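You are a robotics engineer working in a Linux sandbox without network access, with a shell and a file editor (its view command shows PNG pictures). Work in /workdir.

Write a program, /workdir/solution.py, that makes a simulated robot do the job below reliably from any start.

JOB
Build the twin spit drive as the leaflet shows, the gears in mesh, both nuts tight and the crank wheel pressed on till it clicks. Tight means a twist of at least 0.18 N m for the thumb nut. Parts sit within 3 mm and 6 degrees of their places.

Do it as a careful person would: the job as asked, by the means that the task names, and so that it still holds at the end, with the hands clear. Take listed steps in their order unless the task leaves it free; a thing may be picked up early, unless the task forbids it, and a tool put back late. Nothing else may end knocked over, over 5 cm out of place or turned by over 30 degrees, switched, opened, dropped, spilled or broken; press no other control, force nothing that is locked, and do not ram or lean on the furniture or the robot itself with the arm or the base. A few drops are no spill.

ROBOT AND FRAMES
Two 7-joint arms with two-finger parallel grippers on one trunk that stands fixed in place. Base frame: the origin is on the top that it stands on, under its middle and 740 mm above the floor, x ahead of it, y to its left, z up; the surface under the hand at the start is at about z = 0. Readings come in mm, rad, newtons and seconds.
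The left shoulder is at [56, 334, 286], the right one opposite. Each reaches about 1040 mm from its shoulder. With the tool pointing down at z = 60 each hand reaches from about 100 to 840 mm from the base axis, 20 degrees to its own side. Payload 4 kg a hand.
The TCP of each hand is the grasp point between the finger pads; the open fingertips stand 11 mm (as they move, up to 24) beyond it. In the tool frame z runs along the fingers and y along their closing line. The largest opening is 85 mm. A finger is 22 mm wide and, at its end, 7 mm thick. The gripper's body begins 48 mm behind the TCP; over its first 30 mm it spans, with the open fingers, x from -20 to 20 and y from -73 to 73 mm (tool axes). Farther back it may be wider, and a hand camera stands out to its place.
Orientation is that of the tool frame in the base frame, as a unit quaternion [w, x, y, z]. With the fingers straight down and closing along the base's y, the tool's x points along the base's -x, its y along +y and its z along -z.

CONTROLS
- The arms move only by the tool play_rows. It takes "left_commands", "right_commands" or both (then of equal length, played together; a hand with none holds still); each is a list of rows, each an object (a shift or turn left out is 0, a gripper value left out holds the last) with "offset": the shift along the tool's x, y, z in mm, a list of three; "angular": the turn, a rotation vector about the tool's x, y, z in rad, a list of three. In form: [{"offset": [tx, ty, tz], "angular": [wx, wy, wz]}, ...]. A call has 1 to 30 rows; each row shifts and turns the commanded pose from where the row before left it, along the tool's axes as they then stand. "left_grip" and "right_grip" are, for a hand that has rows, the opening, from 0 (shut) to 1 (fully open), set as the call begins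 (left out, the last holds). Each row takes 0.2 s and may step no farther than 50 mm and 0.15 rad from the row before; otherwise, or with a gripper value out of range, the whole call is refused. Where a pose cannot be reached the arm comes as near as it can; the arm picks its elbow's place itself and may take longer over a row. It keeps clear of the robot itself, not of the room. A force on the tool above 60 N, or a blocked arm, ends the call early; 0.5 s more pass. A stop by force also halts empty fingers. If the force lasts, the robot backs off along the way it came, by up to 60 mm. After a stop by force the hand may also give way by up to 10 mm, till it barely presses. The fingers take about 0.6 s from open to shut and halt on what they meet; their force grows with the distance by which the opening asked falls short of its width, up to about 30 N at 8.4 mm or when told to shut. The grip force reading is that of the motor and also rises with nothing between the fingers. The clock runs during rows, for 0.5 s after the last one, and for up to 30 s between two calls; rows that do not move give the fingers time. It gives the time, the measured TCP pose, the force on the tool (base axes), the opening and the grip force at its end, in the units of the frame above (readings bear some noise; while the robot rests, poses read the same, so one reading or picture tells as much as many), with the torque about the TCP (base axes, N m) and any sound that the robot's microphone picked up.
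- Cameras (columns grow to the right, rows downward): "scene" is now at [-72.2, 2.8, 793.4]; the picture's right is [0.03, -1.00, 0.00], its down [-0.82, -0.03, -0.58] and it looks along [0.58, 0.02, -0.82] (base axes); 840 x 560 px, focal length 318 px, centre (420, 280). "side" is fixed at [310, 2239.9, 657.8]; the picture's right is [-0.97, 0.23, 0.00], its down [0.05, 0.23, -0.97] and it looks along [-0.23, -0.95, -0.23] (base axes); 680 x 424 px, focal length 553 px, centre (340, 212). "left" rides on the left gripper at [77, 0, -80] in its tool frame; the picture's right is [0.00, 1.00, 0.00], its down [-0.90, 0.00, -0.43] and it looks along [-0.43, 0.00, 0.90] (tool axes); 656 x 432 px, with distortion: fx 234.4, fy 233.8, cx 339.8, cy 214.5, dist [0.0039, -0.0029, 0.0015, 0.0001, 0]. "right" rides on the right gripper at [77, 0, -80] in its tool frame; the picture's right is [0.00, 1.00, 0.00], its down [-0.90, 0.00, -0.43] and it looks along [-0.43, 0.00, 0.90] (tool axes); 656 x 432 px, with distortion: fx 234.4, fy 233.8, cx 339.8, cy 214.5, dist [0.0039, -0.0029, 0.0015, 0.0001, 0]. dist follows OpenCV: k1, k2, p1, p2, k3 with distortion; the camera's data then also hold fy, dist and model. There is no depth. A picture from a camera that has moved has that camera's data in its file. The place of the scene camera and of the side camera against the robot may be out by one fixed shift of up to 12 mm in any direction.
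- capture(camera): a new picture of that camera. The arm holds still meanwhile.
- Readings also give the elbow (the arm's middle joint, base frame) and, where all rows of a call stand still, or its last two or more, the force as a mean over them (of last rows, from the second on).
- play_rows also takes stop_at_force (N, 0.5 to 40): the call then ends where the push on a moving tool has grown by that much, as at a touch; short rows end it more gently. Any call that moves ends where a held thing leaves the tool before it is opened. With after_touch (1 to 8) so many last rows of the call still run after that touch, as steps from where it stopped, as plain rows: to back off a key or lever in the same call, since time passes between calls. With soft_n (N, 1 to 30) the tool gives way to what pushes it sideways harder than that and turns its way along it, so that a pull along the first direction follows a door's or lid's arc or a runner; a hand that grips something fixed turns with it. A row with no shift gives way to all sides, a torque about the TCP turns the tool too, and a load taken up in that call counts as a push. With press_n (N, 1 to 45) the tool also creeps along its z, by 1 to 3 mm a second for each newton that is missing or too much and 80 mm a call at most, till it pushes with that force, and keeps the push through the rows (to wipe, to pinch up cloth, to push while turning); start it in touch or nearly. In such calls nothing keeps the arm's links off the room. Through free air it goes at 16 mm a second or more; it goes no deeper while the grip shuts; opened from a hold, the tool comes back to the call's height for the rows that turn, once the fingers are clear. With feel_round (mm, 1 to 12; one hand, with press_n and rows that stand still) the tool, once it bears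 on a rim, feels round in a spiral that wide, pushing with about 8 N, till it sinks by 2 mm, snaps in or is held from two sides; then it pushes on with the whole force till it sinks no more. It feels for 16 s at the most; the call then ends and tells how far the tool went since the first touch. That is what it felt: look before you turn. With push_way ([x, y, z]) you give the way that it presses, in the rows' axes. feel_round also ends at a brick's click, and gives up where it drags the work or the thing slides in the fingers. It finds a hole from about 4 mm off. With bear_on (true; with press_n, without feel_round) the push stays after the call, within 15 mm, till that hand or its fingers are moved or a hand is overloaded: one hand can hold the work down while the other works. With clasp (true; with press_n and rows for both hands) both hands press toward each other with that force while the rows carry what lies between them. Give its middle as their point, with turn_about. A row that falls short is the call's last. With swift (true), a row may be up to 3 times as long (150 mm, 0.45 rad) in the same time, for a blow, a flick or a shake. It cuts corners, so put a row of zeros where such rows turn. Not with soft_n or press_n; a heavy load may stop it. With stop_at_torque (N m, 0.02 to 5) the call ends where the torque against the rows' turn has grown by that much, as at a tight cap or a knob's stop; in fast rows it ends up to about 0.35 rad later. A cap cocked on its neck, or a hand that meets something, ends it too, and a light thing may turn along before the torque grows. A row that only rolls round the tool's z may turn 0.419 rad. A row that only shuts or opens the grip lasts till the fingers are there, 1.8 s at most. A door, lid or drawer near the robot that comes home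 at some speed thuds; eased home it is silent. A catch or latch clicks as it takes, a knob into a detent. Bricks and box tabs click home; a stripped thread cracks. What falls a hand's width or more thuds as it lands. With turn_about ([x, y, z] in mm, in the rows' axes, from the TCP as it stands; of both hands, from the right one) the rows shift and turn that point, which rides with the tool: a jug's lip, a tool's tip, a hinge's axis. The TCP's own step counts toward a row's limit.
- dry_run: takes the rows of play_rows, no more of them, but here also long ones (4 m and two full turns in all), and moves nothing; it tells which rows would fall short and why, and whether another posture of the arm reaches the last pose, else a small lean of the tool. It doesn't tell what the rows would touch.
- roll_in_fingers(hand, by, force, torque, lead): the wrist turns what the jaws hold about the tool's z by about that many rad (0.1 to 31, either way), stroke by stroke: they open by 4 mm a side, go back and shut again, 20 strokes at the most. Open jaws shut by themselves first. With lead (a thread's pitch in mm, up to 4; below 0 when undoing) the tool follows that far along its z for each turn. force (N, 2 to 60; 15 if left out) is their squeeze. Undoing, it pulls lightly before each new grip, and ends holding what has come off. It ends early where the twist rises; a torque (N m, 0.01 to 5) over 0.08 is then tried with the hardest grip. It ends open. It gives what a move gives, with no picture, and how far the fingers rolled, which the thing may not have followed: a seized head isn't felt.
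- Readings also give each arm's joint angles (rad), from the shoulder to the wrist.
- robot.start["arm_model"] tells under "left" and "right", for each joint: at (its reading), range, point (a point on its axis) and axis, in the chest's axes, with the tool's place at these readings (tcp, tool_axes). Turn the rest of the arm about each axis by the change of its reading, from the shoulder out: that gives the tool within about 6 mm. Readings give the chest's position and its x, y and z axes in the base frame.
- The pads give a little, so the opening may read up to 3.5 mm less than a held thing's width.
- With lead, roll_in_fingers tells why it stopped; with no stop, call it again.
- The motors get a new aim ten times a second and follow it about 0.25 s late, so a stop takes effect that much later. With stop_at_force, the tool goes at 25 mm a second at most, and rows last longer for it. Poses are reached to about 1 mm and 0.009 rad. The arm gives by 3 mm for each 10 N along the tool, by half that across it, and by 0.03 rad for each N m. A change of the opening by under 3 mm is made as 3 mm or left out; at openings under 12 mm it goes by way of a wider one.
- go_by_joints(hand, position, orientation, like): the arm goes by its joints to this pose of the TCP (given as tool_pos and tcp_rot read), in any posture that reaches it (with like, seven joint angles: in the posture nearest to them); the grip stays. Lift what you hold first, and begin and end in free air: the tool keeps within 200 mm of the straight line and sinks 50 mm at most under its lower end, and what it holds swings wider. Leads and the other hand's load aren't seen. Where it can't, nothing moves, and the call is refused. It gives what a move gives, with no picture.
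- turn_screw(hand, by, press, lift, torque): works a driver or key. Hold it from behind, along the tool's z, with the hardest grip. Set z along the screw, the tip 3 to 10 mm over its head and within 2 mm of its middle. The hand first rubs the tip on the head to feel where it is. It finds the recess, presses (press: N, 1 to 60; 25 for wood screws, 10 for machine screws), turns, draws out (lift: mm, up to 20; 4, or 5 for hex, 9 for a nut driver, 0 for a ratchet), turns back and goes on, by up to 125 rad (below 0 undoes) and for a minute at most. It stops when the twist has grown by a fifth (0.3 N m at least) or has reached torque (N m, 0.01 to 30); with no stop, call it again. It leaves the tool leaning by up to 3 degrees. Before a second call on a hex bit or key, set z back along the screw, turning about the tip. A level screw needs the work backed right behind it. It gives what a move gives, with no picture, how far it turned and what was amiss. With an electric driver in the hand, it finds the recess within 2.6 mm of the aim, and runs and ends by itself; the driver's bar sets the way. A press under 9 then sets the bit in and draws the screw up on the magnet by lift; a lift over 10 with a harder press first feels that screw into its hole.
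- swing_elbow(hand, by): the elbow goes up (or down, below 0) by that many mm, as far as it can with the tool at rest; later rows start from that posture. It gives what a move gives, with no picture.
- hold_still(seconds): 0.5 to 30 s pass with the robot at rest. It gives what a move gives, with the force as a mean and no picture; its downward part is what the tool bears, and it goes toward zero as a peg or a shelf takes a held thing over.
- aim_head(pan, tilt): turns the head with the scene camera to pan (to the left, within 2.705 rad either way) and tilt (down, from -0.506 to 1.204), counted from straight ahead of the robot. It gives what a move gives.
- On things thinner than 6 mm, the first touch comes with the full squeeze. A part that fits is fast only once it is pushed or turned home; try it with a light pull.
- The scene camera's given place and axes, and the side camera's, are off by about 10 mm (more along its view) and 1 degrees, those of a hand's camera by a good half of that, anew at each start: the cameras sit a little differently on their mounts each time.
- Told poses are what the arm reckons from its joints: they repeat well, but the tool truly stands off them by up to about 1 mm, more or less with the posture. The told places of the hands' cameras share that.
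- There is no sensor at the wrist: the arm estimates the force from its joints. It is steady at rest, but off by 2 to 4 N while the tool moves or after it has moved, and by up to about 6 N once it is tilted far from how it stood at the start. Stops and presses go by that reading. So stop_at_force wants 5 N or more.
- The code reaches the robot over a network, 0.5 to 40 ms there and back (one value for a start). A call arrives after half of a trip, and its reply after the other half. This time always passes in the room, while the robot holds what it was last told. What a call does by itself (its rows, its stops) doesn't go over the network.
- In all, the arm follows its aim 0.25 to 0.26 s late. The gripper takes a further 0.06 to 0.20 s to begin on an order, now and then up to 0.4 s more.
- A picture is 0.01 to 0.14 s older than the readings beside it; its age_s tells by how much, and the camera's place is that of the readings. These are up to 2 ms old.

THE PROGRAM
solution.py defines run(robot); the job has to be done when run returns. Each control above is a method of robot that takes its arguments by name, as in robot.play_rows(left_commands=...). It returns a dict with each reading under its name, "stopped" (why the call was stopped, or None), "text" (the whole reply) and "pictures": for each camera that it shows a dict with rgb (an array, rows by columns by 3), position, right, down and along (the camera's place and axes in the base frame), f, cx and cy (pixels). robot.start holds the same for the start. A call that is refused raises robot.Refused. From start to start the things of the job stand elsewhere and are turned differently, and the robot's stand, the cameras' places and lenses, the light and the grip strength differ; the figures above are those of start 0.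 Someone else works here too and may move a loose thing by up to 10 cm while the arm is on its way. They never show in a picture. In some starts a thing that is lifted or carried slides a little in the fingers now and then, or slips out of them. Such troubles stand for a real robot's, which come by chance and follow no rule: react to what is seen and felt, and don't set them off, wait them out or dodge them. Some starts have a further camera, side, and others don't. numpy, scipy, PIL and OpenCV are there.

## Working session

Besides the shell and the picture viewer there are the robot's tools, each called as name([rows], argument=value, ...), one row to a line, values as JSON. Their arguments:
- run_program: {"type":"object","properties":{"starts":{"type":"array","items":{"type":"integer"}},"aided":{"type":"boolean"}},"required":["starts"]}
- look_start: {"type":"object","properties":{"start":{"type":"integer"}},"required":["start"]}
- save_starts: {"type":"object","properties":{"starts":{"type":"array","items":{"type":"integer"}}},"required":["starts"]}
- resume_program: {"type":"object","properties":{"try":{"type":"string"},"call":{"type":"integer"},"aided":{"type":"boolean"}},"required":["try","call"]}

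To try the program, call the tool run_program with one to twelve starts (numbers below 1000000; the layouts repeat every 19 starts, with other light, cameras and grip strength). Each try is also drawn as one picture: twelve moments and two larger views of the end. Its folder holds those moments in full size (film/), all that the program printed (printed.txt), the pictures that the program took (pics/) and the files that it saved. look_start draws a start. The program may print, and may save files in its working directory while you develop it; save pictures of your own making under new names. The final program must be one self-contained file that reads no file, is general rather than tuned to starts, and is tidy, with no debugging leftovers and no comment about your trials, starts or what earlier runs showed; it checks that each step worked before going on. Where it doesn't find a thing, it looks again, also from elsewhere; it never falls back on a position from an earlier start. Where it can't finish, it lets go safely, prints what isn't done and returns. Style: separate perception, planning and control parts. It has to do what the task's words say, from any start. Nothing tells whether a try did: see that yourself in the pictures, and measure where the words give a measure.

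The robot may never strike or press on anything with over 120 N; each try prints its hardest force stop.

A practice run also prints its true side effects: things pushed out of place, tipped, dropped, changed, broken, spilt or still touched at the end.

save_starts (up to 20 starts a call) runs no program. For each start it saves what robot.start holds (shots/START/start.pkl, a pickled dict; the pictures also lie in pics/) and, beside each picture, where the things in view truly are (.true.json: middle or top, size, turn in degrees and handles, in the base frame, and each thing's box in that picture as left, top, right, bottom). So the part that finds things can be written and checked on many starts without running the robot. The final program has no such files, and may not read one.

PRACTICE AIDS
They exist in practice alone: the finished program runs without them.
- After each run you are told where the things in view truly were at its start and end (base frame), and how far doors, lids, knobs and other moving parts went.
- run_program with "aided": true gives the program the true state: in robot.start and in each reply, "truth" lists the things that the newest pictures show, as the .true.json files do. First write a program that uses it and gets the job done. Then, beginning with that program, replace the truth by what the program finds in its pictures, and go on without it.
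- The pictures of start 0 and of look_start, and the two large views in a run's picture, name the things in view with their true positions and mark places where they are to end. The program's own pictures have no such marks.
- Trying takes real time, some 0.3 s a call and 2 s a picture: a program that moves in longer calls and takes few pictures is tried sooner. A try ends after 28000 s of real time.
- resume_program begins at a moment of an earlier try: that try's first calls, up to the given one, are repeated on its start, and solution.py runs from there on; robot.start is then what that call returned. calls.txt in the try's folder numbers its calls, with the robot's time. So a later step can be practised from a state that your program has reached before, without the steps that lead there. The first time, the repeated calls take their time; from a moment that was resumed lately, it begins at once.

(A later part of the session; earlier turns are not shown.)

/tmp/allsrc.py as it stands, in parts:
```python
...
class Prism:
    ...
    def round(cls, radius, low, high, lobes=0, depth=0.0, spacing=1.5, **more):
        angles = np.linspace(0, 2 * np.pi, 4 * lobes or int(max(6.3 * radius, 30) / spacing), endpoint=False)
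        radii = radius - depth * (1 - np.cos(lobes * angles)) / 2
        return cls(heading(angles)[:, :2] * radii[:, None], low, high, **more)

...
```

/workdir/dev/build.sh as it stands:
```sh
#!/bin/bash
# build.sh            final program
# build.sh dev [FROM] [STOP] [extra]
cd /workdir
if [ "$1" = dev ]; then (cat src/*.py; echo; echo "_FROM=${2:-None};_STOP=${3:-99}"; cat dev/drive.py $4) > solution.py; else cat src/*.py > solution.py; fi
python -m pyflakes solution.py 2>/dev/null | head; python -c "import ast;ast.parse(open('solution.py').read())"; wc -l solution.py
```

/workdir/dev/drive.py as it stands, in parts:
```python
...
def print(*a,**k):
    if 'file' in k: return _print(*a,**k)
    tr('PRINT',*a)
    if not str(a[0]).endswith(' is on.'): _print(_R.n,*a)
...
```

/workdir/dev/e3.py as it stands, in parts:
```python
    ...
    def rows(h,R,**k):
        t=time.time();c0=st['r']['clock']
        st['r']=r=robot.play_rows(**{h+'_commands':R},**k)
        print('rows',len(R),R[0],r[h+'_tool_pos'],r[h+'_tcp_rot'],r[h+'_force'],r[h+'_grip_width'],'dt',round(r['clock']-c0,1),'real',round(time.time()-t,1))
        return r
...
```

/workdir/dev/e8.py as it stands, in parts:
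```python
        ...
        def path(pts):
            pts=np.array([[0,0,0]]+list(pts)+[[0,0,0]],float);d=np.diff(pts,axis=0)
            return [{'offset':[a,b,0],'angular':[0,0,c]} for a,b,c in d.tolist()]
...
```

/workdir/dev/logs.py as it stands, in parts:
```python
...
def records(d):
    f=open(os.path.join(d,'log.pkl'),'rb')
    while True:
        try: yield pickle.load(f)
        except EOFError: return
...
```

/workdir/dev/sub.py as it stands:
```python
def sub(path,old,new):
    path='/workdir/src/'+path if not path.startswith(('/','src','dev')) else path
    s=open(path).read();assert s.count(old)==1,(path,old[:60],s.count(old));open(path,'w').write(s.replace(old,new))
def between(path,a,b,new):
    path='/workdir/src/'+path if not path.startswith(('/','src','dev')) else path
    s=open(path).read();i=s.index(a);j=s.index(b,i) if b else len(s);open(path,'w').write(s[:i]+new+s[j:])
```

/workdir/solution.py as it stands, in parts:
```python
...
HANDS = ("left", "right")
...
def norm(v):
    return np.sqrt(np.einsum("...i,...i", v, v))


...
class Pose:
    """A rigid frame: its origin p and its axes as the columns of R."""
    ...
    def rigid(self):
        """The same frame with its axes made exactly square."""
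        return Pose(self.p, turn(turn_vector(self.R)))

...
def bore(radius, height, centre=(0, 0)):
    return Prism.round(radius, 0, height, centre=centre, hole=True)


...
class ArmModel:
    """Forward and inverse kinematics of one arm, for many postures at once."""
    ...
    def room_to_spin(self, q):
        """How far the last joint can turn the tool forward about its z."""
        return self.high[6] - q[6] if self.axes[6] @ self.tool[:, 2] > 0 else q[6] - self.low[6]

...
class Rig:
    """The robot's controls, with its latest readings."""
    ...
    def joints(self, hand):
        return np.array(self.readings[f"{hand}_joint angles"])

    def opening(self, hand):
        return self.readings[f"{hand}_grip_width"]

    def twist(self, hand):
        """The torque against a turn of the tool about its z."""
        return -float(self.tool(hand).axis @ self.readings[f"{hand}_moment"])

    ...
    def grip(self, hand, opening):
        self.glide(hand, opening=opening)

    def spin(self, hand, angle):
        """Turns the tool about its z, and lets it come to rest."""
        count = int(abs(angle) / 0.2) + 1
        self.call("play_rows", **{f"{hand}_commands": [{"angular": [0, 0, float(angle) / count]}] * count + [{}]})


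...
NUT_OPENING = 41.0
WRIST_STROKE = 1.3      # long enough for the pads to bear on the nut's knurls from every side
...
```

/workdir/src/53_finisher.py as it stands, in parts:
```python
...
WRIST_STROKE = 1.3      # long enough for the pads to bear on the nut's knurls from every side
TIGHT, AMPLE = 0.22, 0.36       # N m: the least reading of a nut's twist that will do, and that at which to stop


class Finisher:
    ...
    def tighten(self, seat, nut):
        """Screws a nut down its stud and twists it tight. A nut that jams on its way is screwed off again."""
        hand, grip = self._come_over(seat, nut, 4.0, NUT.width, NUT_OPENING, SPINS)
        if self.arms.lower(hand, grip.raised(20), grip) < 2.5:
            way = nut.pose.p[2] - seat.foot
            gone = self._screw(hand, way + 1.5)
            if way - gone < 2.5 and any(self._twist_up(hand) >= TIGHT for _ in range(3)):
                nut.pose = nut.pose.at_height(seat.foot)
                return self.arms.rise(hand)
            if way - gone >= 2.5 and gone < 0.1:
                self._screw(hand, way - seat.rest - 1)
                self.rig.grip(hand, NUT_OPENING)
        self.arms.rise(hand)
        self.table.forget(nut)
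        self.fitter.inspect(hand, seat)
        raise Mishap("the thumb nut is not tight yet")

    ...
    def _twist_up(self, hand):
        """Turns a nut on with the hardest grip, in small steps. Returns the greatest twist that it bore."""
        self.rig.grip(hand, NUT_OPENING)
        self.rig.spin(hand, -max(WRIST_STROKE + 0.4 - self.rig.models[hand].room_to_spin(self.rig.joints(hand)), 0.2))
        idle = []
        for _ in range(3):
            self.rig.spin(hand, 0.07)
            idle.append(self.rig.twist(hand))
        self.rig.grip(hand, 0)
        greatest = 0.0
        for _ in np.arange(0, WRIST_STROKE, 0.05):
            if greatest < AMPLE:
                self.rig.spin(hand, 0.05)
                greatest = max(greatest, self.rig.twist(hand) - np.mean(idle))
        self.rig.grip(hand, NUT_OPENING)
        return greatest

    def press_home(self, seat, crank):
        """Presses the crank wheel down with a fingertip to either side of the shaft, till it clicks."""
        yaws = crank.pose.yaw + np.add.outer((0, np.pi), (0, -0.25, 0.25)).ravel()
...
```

```bash
cd /workdir; dev/build.sh; cd dev; cat > tw.py <<'E'
from logs import *
import glob
from scipy.spatial.transform import Rotation as Ro
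allidle=[];rows=[]
for d in sorted(glob.glob('/workdir/runs/0[12][0189]_start*')):
    if not os.path.exists(d+'/log.pkl') or d.split('/')[-1][:3] in('010','011'): continue
    cur=None;lastroll=None
    try:
      for r in records(d):
        if r[0]!='call': continue
        _,n,name,k,rep=r
        if name=='roll_in_fingers': lastroll=(round(rep['fingers rolled'],1),(rep['stopped'] or '')[:60]);continue
        if name!='play_rows': continue
        h='left' if 'left_commands' in k else 'right'
        a=k[h+'_commands'][0].get('angular',[0,0,0])
        if len(k[h+'_commands'])==2 and a[0]==0 and a[1]==0 and round(a[2],3) in(0.07,0.05):
            w,x,y,z=rep[h+'_tcp_rot'];tw=-Ro.from_quat([x,y,z,w]).as_matrix()[:,2]@rep[h+'_moment']
            if round(a[2],3)==0.07:
                if cur is None or cur['on']: cur=dict(d=d.split('/')[-1],h=h,idle=[],on=[],w=[],roll=lastroll);rows.append(cur)
                cur['idle'].append(tw)
            elif cur: cur['on'].append(tw);cur['w'].append(rep[h+'_grip_width']);cur['N']=rep[h+'_finger_force']
    except Exception as e: print(d,e)
import pickle;pickle.dump(rows,open('/tmp/tw.pkl','wb'))
I=np.array([r['idle'] for r in rows if len(r['idle'])==3]);print(len(I),'idle mean',I.mean(),'sd',I.std(),'pct',np.percentile(I,[0,1,5,25,50,75,95,99,100]).round(2),'means',np.percentile(I.mean(1),[0,5,50,95,100]).round(2))
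from collections import Counter;print(Counter(r['roll'] and r['roll'][1] for r in rows))
for r in sorted([r for r in rows if r['on']],key=lambda r:max(r['on'])):
    print(r['d'],r['h'][0],'N%.0f'%r['N'],'idle %.2f'%np.mean(r['idle']),'n',len(r['on']),'max %.2f'%max(r['on']),'w %.1f-%.1f'%(min(r['w']),max(r['w'])),np.round(r['on'][-4:],2))
E
OMP_NUM_THREADS=1 python tw.py 2>&1 | cut -c1-150 | awk 'NR<=40 || NR%6==0'
```

```text
2495 solution.py
60 idle mean -0.016410516241343986 sd 0.098651797798 pct [-0.31 -0.26 -0.17 -0.08 -0.01  0.05  0.15  0.21  0.27] means [-0.24 -0.18 -0.01  0.11  0.16]
Counter({'the twist at the wrist rose to the torque asked for': 60})
021_start110 l N29 idle -0.20 n 4 max 0.19 w 26.5-26.9 [-0.06  0.01  0.05  0.19]
018_start68 l N43 idle -0.24 n 12 max 0.19 w 26.8-28.0 [-0.03 -0.19 -0.02  0.19]
021_start108 r N28 idle -0.08 n 26 max 0.23 w 26.7-28.0 [-0.07  0.09  0.16  0.23]
018_start72 l N34 idle -0.18 n 8 max 0.23 w 26.5-27.5 [0.04 0.16 0.18 0.23]
021_start105 l N31 idle -0.13 n 1 max 0.26 w 26.8-26.8 [0.26]
020_start87 l N32 idle -0.06 n 26 max 0.28 w 26.8-27.9 [0.18 0.16 0.08 0.06]
020_start83 r N32 idle -0.11 n 9 max 0.29 w 26.8-28.1 [ 0.02 -0.18  0.1   0.29]
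021_start112 l N30 idle -0.10 n 10 max 0.30 w 26.7-28.1 [ 0.   -0.07 -0.06  0.3 ]
018_start60 r N27 idle -0.18 n 7 max 0.30 w 26.4-27.6 [-0.1   0.01  0.09  0.3 ]
018_start72 r N34 idle -0.07 n 1 max 0.31 w 27.5-27.5 [0.31]
021_start107 l N31 idle -0.07 n 8 max 0.32 w 26.9-28.2 [-0.04  0.1   0.21  0.32]
018_start68 l N43 idle -0.13 n 4 max 0.33 w 26.8-26.8 [0.21 0.13 0.12 0.33]
021_start103 l N38 idle -0.04 n 12 max 0.33 w 26.8-28.1 [0.21 0.21 0.24 0.33]
018_start64 l N27 idle -0.08 n 4 max 0.33 w 26.6-26.6 [0.1  0.2  0.16 0.33]
020_start92 l N32 idle -0.09 n 1 max 0.33 w 26.9-26.9 [0.33]
018_start60 r N27 idle -0.07 n 13 max 0.34 w 26.4-28.1 [0.04 0.26 0.22 0.34]
020_start71 l N31 idle -0.06 n 7 max 0.34 w 26.9-27.5 [0.15 0.24 0.22 0.34]
021_start95 r N40 idle -0.06 n 2 max 0.34 w 27.5-27.5 [0.18 0.34]
020_start80 r N44 idle -0.08 n 1 max 0.35 w 26.9-26.9 [0.35]
018_start70 r N38 idle -0.01 n 2 max 0.36 w 27.6-27.6 [0.32 0.36]
020_start78 l N27 idle -0.03 n 4 max 0.37 w 26.9-26.9 [0.27 0.3  0.33 0.37]
021_start105 l N31 idle -0.02 n 17 max 0.37 w 26.8-28.1 [-0.06  0.05  0.2   0.37]
020_start78 l N28 idle -0.04 n 10 max 0.37 w 26.9-28.1 [0.04 0.12 0.24 0.37]
021_start108 r N28 idle -0.08 n 23 max 0.37 w 26.5-28.0 [-0.19 -0.03  0.17  0.37]
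018_start75 l N34 idle -0.02 n 2 max 0.37 w 26.4-26.8 [0.22 0.37]
021_start113 r N27 idle 0.01 n 12 max 0.38 w 26.9-28.0 [0.28 0.25 0.36 0.38]
020_start75 l N35 idle 0.02 n 1 max 0.39 w 27.6-27.6 [0.39]
018_start58 l N30 idle 0.03 n 2 max 0.39 w 27.5-28.2 [0.33 0.39]
020_start87 l N32 idle -0.01 n 12 max 0.39 w 26.8-27.9 [0.01 0.08 0.26 0.39]
021_start112 l N30 idle 0.03 n 11 max 0.39 w 26.7-28.1 [0.11 0.26 0.2  0.39]
018_start75 r N34 idle -0.01 n 1 max 0.39 w 27.6-27.6 [0.39]
020_start83 l N32 idle -0.11 n 13 max 0.40 w 26.8-28.1 [0.01 0.21 0.24 0.4 ]
021_start96 l N44 idle 0.04 n 3 max 0.40 w 27.5-27.5 [0.34 0.26 0.4 ]
021_start100 l N26 idle 0.03 n 12 max 0.40 w 26.5-27.9 [-0.06  0.09  0.18  0.4 ]
021_start101 l N32 idle 0.05 n 2 max 0.41 w 26.8-26.8 [0.32 0.41]
020_start71 r N31 idle 0.03 n 12 max 0.41 w 26.9-28.0 [0.02 0.18 0.25 0.41]
020_start80 l N44 idle -0.01 n 5 max 0.42 w 27.2-27.5 [0.28 0.29 0.3  0.42]
020_start75 r N35 idle 0.05 n 15 max 0.42 w 26.4-27.9 [0.37 0.3  0.35 0.42]
018_start58 l N30 idle 0.07 n 11 max 0.43 w 26.9-28.2 [0.06 0.16 0.37 0.43]
020_start88 l N28 idle 0.01 n 7 max 0.45 w 26.8-27.5 [0.16 0.26 0.35 0.45]
020_start93 l N40 idle 0.15 n 3 max 0.51 w 26.6-26.6 [0.47 0.49 0.51]
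021_start98 r N35 idle 0.07 n 12 max 0.60 w 26.5-28.1 [0.02 0.19 0.4  0.6 ]
```

```bash
cd /workdir; grep roll_in runs/021_start96/calls.txt; cat > dev/twist_probe.py <<'E'


def run(robot):
    import pickle
    st = robot.start
    hand = min(HANDS, key=lambda h: st[f"{h}_tool_pos"][2])
    rig = Rig.__new__(Rig)
    rig.robot, rig.readings, rig.sounds = robot, dict(st), ""
    first = pickle.load(open("/workdir/shots/0/start.pkl", "rb"))
    chest = Pose(first["chest position"], np.transpose(first["chest axes"])).rigid()
    rig.models = {h: ArmModel(first["arm_model"][h], chest) for h in HANDS}
    def nut():
        r = robot.capture(camera=hand)
        p = np.array(rig.readings[f"{hand}_tool_pos"])
        t = min([t for t in r.get("truth", []) if "nut" in t["name"]], key=lambda t: norm(np.array(t["centre"])[:2] - p[:2]))
        return t["centre"], t["yaw"], [(t["centre"], t["yaw"]) for t in r["truth"] if "plate" in t["name"]]
    def stroke(way=1):
        rig.grip(hand, NUT_OPENING)
        rig.spin(hand, -max(WRIST_STROKE + 0.4 - rig.models[hand].room_to_spin(rig.joints(hand)), 0.2) if way > 0 else -0.01)
        idle = []
        for _ in range(3):
            rig.spin(hand, 0.07 * way); idle.append(rig.twist(hand))
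        rig.grip(hand, 0)
        out, w = [], []
        for _ in range(26):
            rig.spin(hand, 0.05 * way); out.append(round(rig.twist(hand) - np.mean(idle), 2)); w.append(rig.opening(hand))
        print(way, "grip N", rig.readings[f"{hand}_finger_force"], "idle", np.round(idle, 2), "twist", *out, "\n  w", *w)
        rig.grip(hand, NUT_OPENING)
        print("  nut", nut(), "heard", repr(rig.sounds))
    print(nut())
    for way in (1, 1, 1, 1, -1, -1, -1, 1, 1, 1, 1):
        stroke(way)
E
cat src/*.py dev/twist_probe.py > solution.py
```

```text
246 583.4 s roll_in_fingers
247 655.2 s roll_in_fingers
248 706.0 s roll_in_fingers
291 820.6 s roll_in_fingers
292 892.6 s roll_in_fingers
293 944.0 s roll_in_fingers
```

resume_program(try="021_start96", call=248, aided=true)

```text
start 96: the program ran to its end; ended at 1049 s after 375 calls; force stops 0; side effects: none; picture: runs/026_start96/film.png
truly, at the start (base frame, mm): spit drive plate middle [497.0, 196.0, 30.0], turned -162.0 degrees; spit gear middle [306.0, -207.0, 31.0], turned -14.0 degrees; idler gear middle [245.0, -24.0, 22.0], turned 167.0 degrees; drive gear middle [369.0, -102.0, 35.0], turned 44.0 degrees; idler gear middle [312.0, 25.0, 22.0], turned 79.0 degrees; spit gear middle [435.0, -37.0, 31.0], turned 44.0 degrees; spacer sleeve middle [749.0, 396.0, 23.0], turned 148.0 degrees; spacer sleeve middle [782.0, 273.0, 9.0], turned 135.0 degrees; bearing bridge middle [716.0, 446.0, 24.0], turned 44.0 degrees; thumb nut middle [772.0, 339.0, 17.0], turned 44.0 degrees; thumb nut middle [815.0, 362.0, 17.0], turned -100.0 degrees; crank wheel middle [866.0, 445.0, 27.0], turned -13.0 degrees; spit drive leaflet middle [364.0, 427.0, 133.0], turned 39.0 degrees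; gear board middle [334.0, -66.0, 9.0], turned 44.0 degrees
truly, at the end (base frame, mm): spit drive plate middle [497.0, 197.0, 30.0], turned -162.0 degrees; spit gear middle [421.0, 176.0, 36.0], turned 0.0 degrees; idler gear middle [466.0, 165.0, 27.0], turned 92.0 degrees; drive gear middle [495.0, 201.0, 40.0], turned 102.0 degrees; idler gear middle [541.0, 190.0, 27.0], turned -180.0 degrees; spit gear middle [571.0, 225.0, 36.0], turned 46.0 degrees; spacer sleeve middle [378.0, 162.0, 28.0], turned 40.0 degrees; spacer sleeve middle [614.0, 239.0, 28.0], turned 81.0 degrees; bearing bridge middle [496.0, 200.0, 44.0], turned 18.0 degrees; thumb nut middle [378.0, 162.0, 55.0], turned -107.0 degrees; thumb nut middle [815.0, 362.0, 17.0], turned -100.0 degrees; crank wheel middle [866.0, 445.0, 27.0], turned -13.0 degrees; gear board middle [334.0, -66.0, 9.0], turned 44.0 degrees; spit drive leaflet middle [364.0, 427.0, 133.0], turned 39.0 degrees
.2 28.2 28.2 28.2 27.5 27.5 27.2
  nut ([378.0, 161.0, 55.0], -103.0, [([497.0, 197.0, 30.0], -162.0)]) heard ''
-1 grip N 44.0 idle [ 0.08  0.02 -0.08] twist -0.45 -0.31 -0.14 -0.2 -0.18 -0.18 -0.14 -0.06 0.05 -0.08 -0.35 -0.37 -0.43 -0.14 -0.43 -0.29 -0.05 0.01 0.02 0.01 -0.05 0.09 0.0 -0.03 0.0 0.04 
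  w 27.5 27.5 28.2 28.2 28.2 27.5 27.5 27.2 27.2 26.9 26.9 26.9 26.9 26.9 26.9 26.9 26.9 26.9 26.9 26.9 26.9 26.9 26.9 26.9 26.9 26.9
  nut ([378.0, 162.0, 55.0], -60.0, [([497.0, 197.0, 30.0], -162.0)]) heard ''
-1 grip N 43.8 idle [0.14 0.08 0.08] twist -0.15 0.03 -0.05 -0.19 -0.09 -0.16 -0.03 -0.03 -0.01 -0.13 0.06 0.03 -0.13 -0.03 0.06 -0.07 -0.13 -0.1 -0.22 -0.03 -0.16 -0.06 -0.01 -0.15 -0.06 -0.01 
  w 28.2 28.2 28.2 28.2 28.2 28.2 28.2 28.2 28.2 28.2 28.2 28.2 28.2 28.2 28.2 28.2 28.2 28.2 28.2 28.2 28.2 28.2 28.2 28.2 28.2 28.2
  nut ([378.0, 161.0, 55.0], 15.0, [([497.0, 197.0, 30.0], -162.0)]) heard ''
1 grip N 43.9 idle [0.13 0.12 0.11] twist -0.03 -0.12 0.05 -0.0 -0.0 -0.08 -0.05 -0.22 -0.06 -0.08 -0.14 -0.03 -0.07 -0.01 -0.04 -0.11 -0.06 -0.04 -0.05 -0.13 0.05 0.01 -0.07 -0.04 -0.03 -0.01 
  w 28.2 28.2 28.2 28.2 28.2 28.2 28.2 28.2 28.2 28.2 28.2 28.2 28.2 28.2 28.2 28.2 28.2 28.2 28.2 28.2 28.2 28.2 28.2 28.2 27.5 27.5
  nut ([378.0, 162.0, 55.0], -57.0, [([497.0, 197.0, 30.0], -162.0)]) heard ''
1 grip N 44.0 idle [ 0.15  0.13 -0.02] twist 0.08 0.02 -0.06 -0.01 -0.08 0.08 0.11 -0.01 0.31 0.04 -0.09 0.08 0.2 0.22 0.35 0.05 0.29 0.44 0.47 0.53 0.64 0.47 0.32 0.3 0.39 0.41 
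  w 27.5 27.5 27.5 27.5 27.5 27.5 27.5 27.5 27.5 27.2 27.2 26.9 26.9 26.2 26.9 26.9 26.9 26.9 26.9 27.2 27.2 27.5 27.5 28.2 28.2 28.2
  nut ([378.0, 162.0, 55.0], -101.0, [([497.0, 197.0, 30.0], -162.0)]) heard ''
1 grip N 43.7 idle [-0.05 -0.04 -0.1 ] twist 0.37 0.24 0.34 0.07 0.24 0.51 0.55 0.73 0.54 0.49 0.42 0.26 0.38 0.29 0.34 0.23 0.1 0.15 0.38 0.58 0.7 0.6 0.41 0.57 0.33 0.26 
  w 28.2 27.5 27.5 27.2 26.9 26.2 26.9 27.2 27.5 27.5 28.2 28.2 28.2 28.2 27.5 27.5 27.2 26.9 26.2 26.9 27.2 27.5 27.5 27.5 28.2 28.2
  nut ([378.0, 162.0, 55.0], -104.0, [([497.0, 197.0, 30.0], -162.0)]) heard ''
1 grip N 43.8 idle [0.09 0.11 0.09] twist 0.33 0.51 0.21 0.18 0.3 0.06 -0.01 0.02 0.28 0.24 0.53 0.45 0.45 0.35 0.36 0.11 0.16 0.0 0.06 -0.03 -0.08 0.09 0.44 0.63 0.52 0.14 
  w 27.5 28.2 28.2 28.2 27.5 27.5 27.2 26.9 26.9 26.9 27.2 27.2 27.5 27.5 28.2 28.2 28.2 27.5 27.5 27.2 26.9 26.9 26.9 27.2 27.2 27.5
  nut ([378.0, 162.0, 55.0], -107.0, [([497.0, 197.0, 30.0], -162.0)]) heard ''
```

```bash
cd /workdir; dev/build.sh; cat $(ls -d runs/*_start96 | tail -1)/printed.txt | tail -14 | head -0
```

```text
2495 solution.py
```

```bash
cd /workdir; head -16 runs/026_start96/printed.txt | cut -c1-220; python - <<'E'
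import pickle,numpy as np
rows=pickle.load(open('/tmp/tw.pkl','rb'))
print(sorted((len(r['w']),round(float((r['w']-np.minimum.accumulate(r['w'])).max()),1)) for r in rows if len(r['w'])>=11))
E
```

```text
([378.0, 161.0, 55.0], -87.0, [([497.0, 197.0, 30.0], -162.0)])
1 grip N 44.0 idle [0.06 0.15 0.03] twist 0.21 0.44 0.4 0.41 0.15 0.24 0.25 0.24 0.14 0.19 -0.1 0.02 0.31 0.46 0.39 0.5 0.25 0.28 0.37 0.44 0.14 0.04 0.22 0.12 0.0 0.09 
  w 27.5 27.5 27.5 27.5 28.2 28.2 28.2 27.5 27.5 27.2 27.2 26.9 26.9 26.9 27.2 27.2 27.5 27.5 28.2 28.2 28.2 28.2 27.5 27.5 27.2 26.9
  nut ([378.0, 161.0, 55.0], -101.0, [([497.0, 197.0, 30.0], -162.0)]) heard ''
1 grip N 43.6 idle [ 0.19  0.02 -0.03] twist 0.33 0.54 0.2 0.18 0.19 0.31 0.01 -0.06 -0.01 0.29 0.39 0.47 0.54 0.43 0.33 0.35 0.05 0.18 0.09 0.16 -0.19 -0.11 0.34 0.5 0.63 0.55 
  w 27.5 28.2 28.2 28.2 28.2 27.5 27.5 27.2 26.9 26.9 26.9 27.2 27.5 27.5 28.2 28.2 28.2 28.2 27.5 27.5 27.2 26.9 26.2 26.9 27.2 27.5
  nut ([378.0, 161.0, 55.0], -104.0, [([497.0, 197.0, 30.0], -162.0)]) heard ''
1 grip N 44.2 idle [0.14 0.08 0.03] twist 0.35 0.25 0.1 0.06 0.06 0.01 0.24 0.32 0.48 0.44 0.45 0.46 0.38 0.29 0.23 0.0 -0.08 0.03 -0.1 0.05 0.56 0.61 0.41 0.45 0.17 0.13 
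  w 28.2 28.2 28.2 27.5 27.2 27.2 26.9 26.9 27.2 27.2 27.5 27.5 28.2 28.2 28.2 28.2 27.5 27.2 27.2 26.9 26.9 26.9 27.2 27.5 27.5 28.2
  nut ([378.0, 161.0, 55.0], -107.0, [([497.0, 197.0, 30.0], -162.0)]) heard ''
1 grip N 43.5 idle [-0.02  0.05  0.06] twist 0.38 0.24 0.17 0.15 0.07 0.07 0.08 0.3 0.54 0.71 0.51 0.56 0.52 0.36 0.45 0.2 0.05 0.14 -0.09 0.08 0.17 0.61 0.64 0.52 0.7 0.47 
  w 28.2 28.2 28.2 27.5 27.5 27.2 26.9 26.2 26.9 27.2 27.5 27.5 28.2 28.2 28.2 28.2 27.5 27.5 27.2 26.9 26.2 26.9 27.2 27.5 27.5 28.2
  nut ([378.0, 162.0, 55.0], -109.0, [([497.0, 197.0, 30.0], -162.0)]) heard ''
-1 grip N 44.1 idle [ 0.11  0.1  -0.05] twist -0.31 -0.28 -0.46 -0.45 -0.43 -0.28 -0.38 -0.27 -0.06 -0.23 -0.08 -0.13 -0.06 -0.24 -0.41 -0.49 -0.4 -0.53 -0.46 -0.29 -0.3 -0.31 -0.3 -0.22 0.01 -0.0 
  w 26.9 26.9 27.2 27.5 27.5 27.5 28.2 28.2 28.2 27.5 27.5 27.2 26.9 26.9 26.9 27.2 27.2 27.5 27.5 28.2 28.2 28.2 28.2 27.5 27.5 27.2
  nut ([378.0, 161.0, 55.0], -103.0, [([497.0, 197.0, 30.0], -162.0)]) heard ''
[(11, 0.4), (11, 0.6), (11, 0.7), (11, 0.7), (12, 0.0), (12, 0.0), (12, 0.3), (12, 0.3), (12, 0.4), (12, 0.4), (12, 0.4), (12, 0.5), (12, 0.5), (13, 0.5), (13, 0.6), (13, 0.7), (13, 0.7), (15, 0.8), (17, 1.3), (18, 1.3), (18, 1.4), (23, 1.5), (26, 1.1), (26, 1.3)]
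```

```bash
cd /workdir/dev; python - <<'E'
from sub import *
f='53_finisher.py'
sub(f,'''TIGHT, AMPLE = 0.22, 0.36       # N m: the least reading of a nut's twist that will do, and that at which to stop
''','''KNURL_RISE = 0.8        # the fingers part by at least this as they slip round a nut that no longer turns
TIGHT = 0.22            # N m: the least reading of a nut's twist that will do
''')
sub(f,'any(self._twist_up(hand) >= TIGHT for _ in range(3))','any(self._twist_up(hand) for _ in range(3))')
sub(f,'''"""Turns a nut on with the hardest grip, in small steps. Returns the greatest twist that it bore."""''',
'''"""Turns a nut on with the hardest grip, in small steps. Returns whether it is tight:
        it has borne enough twist, and has stood still while the pads rode over its knurls."""''')
sub(f,'''        idle = []
''','''        idle, twists, openings = [], [], []
''')
sub(f,'''        greatest = 0.0
        for _ in np.arange(0, WRIST_STROKE, 0.05):
            if greatest < AMPLE:
                self.rig.spin(hand, 0.05)
                greatest = max(greatest, self.rig.twist(hand) - np.mean(idle))
        self.rig.grip(hand, NUT_OPENING)
        return greatest
''','''        for _ in np.arange(0, WRIST_STROKE, 0.05):
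            self.rig.spin(hand, 0.05)
            twists.append(self.rig.twist(hand) - np.mean(idle))
            openings.append(self.rig.opening(hand))
        self.rig.grip(hand, NUT_OPENING)
        stands = (openings - np.minimum.accumulate(openings)).max() > KNURL_RISE
        print(f"The thumb nut {'stands' if stands else 'still turns'} under a twist of {max(twists):.2f} N m.")
        return stands and max(twists) >= TIGHT
''')
E
cd ..; dev/build.sh; sed -n '/^THREAD_PITCH/,/def press_home/p' solution.py; grep -c AMPLE solution.py
```

```text
2498 solution.py
THREAD_PITCH = 1.25
NUT_OPENING = 41.0
WRIST_STROKE = 1.3      # long enough for the pads to bear on the nut's knurls from every side
KNURL_RISE = 0.8        # the fingers part by at least this as they slip round a nut that no longer turns
TIGHT = 0.22            # N m: the least reading of a nut's twist that will do


class Finisher:
    """Screws the nuts down and presses the crank wheel home."""

    def __init__(self, rig, table, arms, fitter):
        self.rig, self.table, self.arms, self.fitter = rig, table, arms, fitter

    def finish(self, seat, part):
        if seat.kind is NUT:
            self.tighten(seat, part)
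        if seat.kind is CRANK and not self.fitter.clicked:
            self.press_home(seat, part)

    def _come_over(self, seat, part, level, width, opening, yaws):
        """Brings an empty hand straight over a part on its seat, for the fingertips to reach a level above its foot
        when they stand at that width. Returns the hand and the tool's pose for that."""
        tip = part.pose(Z * (level + fingertip(width)))
        approach = self.arms.planner.touch([Pose(tip, pointing_down(yaw)) for yaw in yaws], opening, part)
        if approach is None:
            raise Mishap(f"no hand can stand straight over the {part.kind.name}")
        self.arms.reach(approach, opening)
        post = self.table.follow_plate(self.rig.look(approach.hand))([*seat.spot, 0])
        return approach.hand, Pose([*post[:2], tip[2]], approach.tool.R)

    def tighten(self, seat, nut):
        """Screws a nut down its stud and twists it tight. A nut that jams on its way is screwed off again."""
        hand, grip = self._come_over(seat, nut, 4.0, NUT.width, NUT_OPENING, SPINS)
        if self.arms.lower(hand, grip.raised(20), grip) < 2.5:
            way = nut.pose.p[2] - seat.foot
            gone = self._screw(hand, way + 1.5)
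            if way - gone < 2.5 and any(self._twist_up(hand) for _ in range(3)):
                nut.pose = nut.pose.at_height(seat.foot)
                return self.arms.rise(hand)
            if way - gone >= 2.5 and gone < 0.1:
                self._screw(hand, way - seat.rest - 1)
                self.rig.grip(hand, NUT_OPENING)
        self.arms.rise(hand)
        self.table.forget(nut)
        self.fitter.inspect(hand, seat)
        raise Mishap("the thumb nut is not tight yet")

    def _screw(self, hand, depth):
        """Rolls a nut down its thread by up to that depth, or up if it is negative. Returns how far it went."""
        whole, rolled, way = 2 * np.pi * abs(depth) / THREAD_PITCH, 0.0, float(np.sign(depth))
        while whole - rolled > 0.5:
            reply = self.rig.call("roll_in_fingers", hand=hand, by=way * float(min(whole - rolled, 30)), force=20,
                                  torque=0.18 if way > 0 else 0.5, lead=way * THREAD_PITCH)
            rolled += abs(reply["fingers rolled"])
            if reply["stopped"] or abs(reply["fingers rolled"]) < 0.3:
                break
        return rolled * THREAD_PITCH / (2 * np.pi)

    def _twist_up(self, hand):
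        """Turns a nut on with the hardest grip, in small steps. Returns whether it is tight:
        it has borne enough twist, and has stood still while the pads rode over its knurls."""
        self.rig.grip(hand, NUT_OPENING)
        self.rig.spin(hand, -max(WRIST_STROKE + 0.4 - self.rig.models[hand].room_to_spin(self.rig.joints(hand)), 0.2))
        idle, twists, openings = [], [], []
        for _ in range(3):
            self.rig.spin(hand, 0.07)
            idle.append(self.rig.twist(hand))
        self.rig.grip(hand, 0)
        for _ in np.arange(0, WRIST_STROKE, 0.05):
            self.rig.spin(hand, 0.05)
            twists.append(self.rig.twist(hand) - np.mean(idle))
            openings.append(self.rig.opening(hand))
        self.rig.grip(hand, NUT_OPENING)
        stands = (openings - np.minimum.accumulate(openings)).max() > KNURL_RISE
        print(f"The thumb nut {'stands' if stands else 'still turns'} under a twist of {max(twists):.2f} N m.")
        return stands and max(twists) >= TIGHT

    def press_home(self, seat, crank):
0
```

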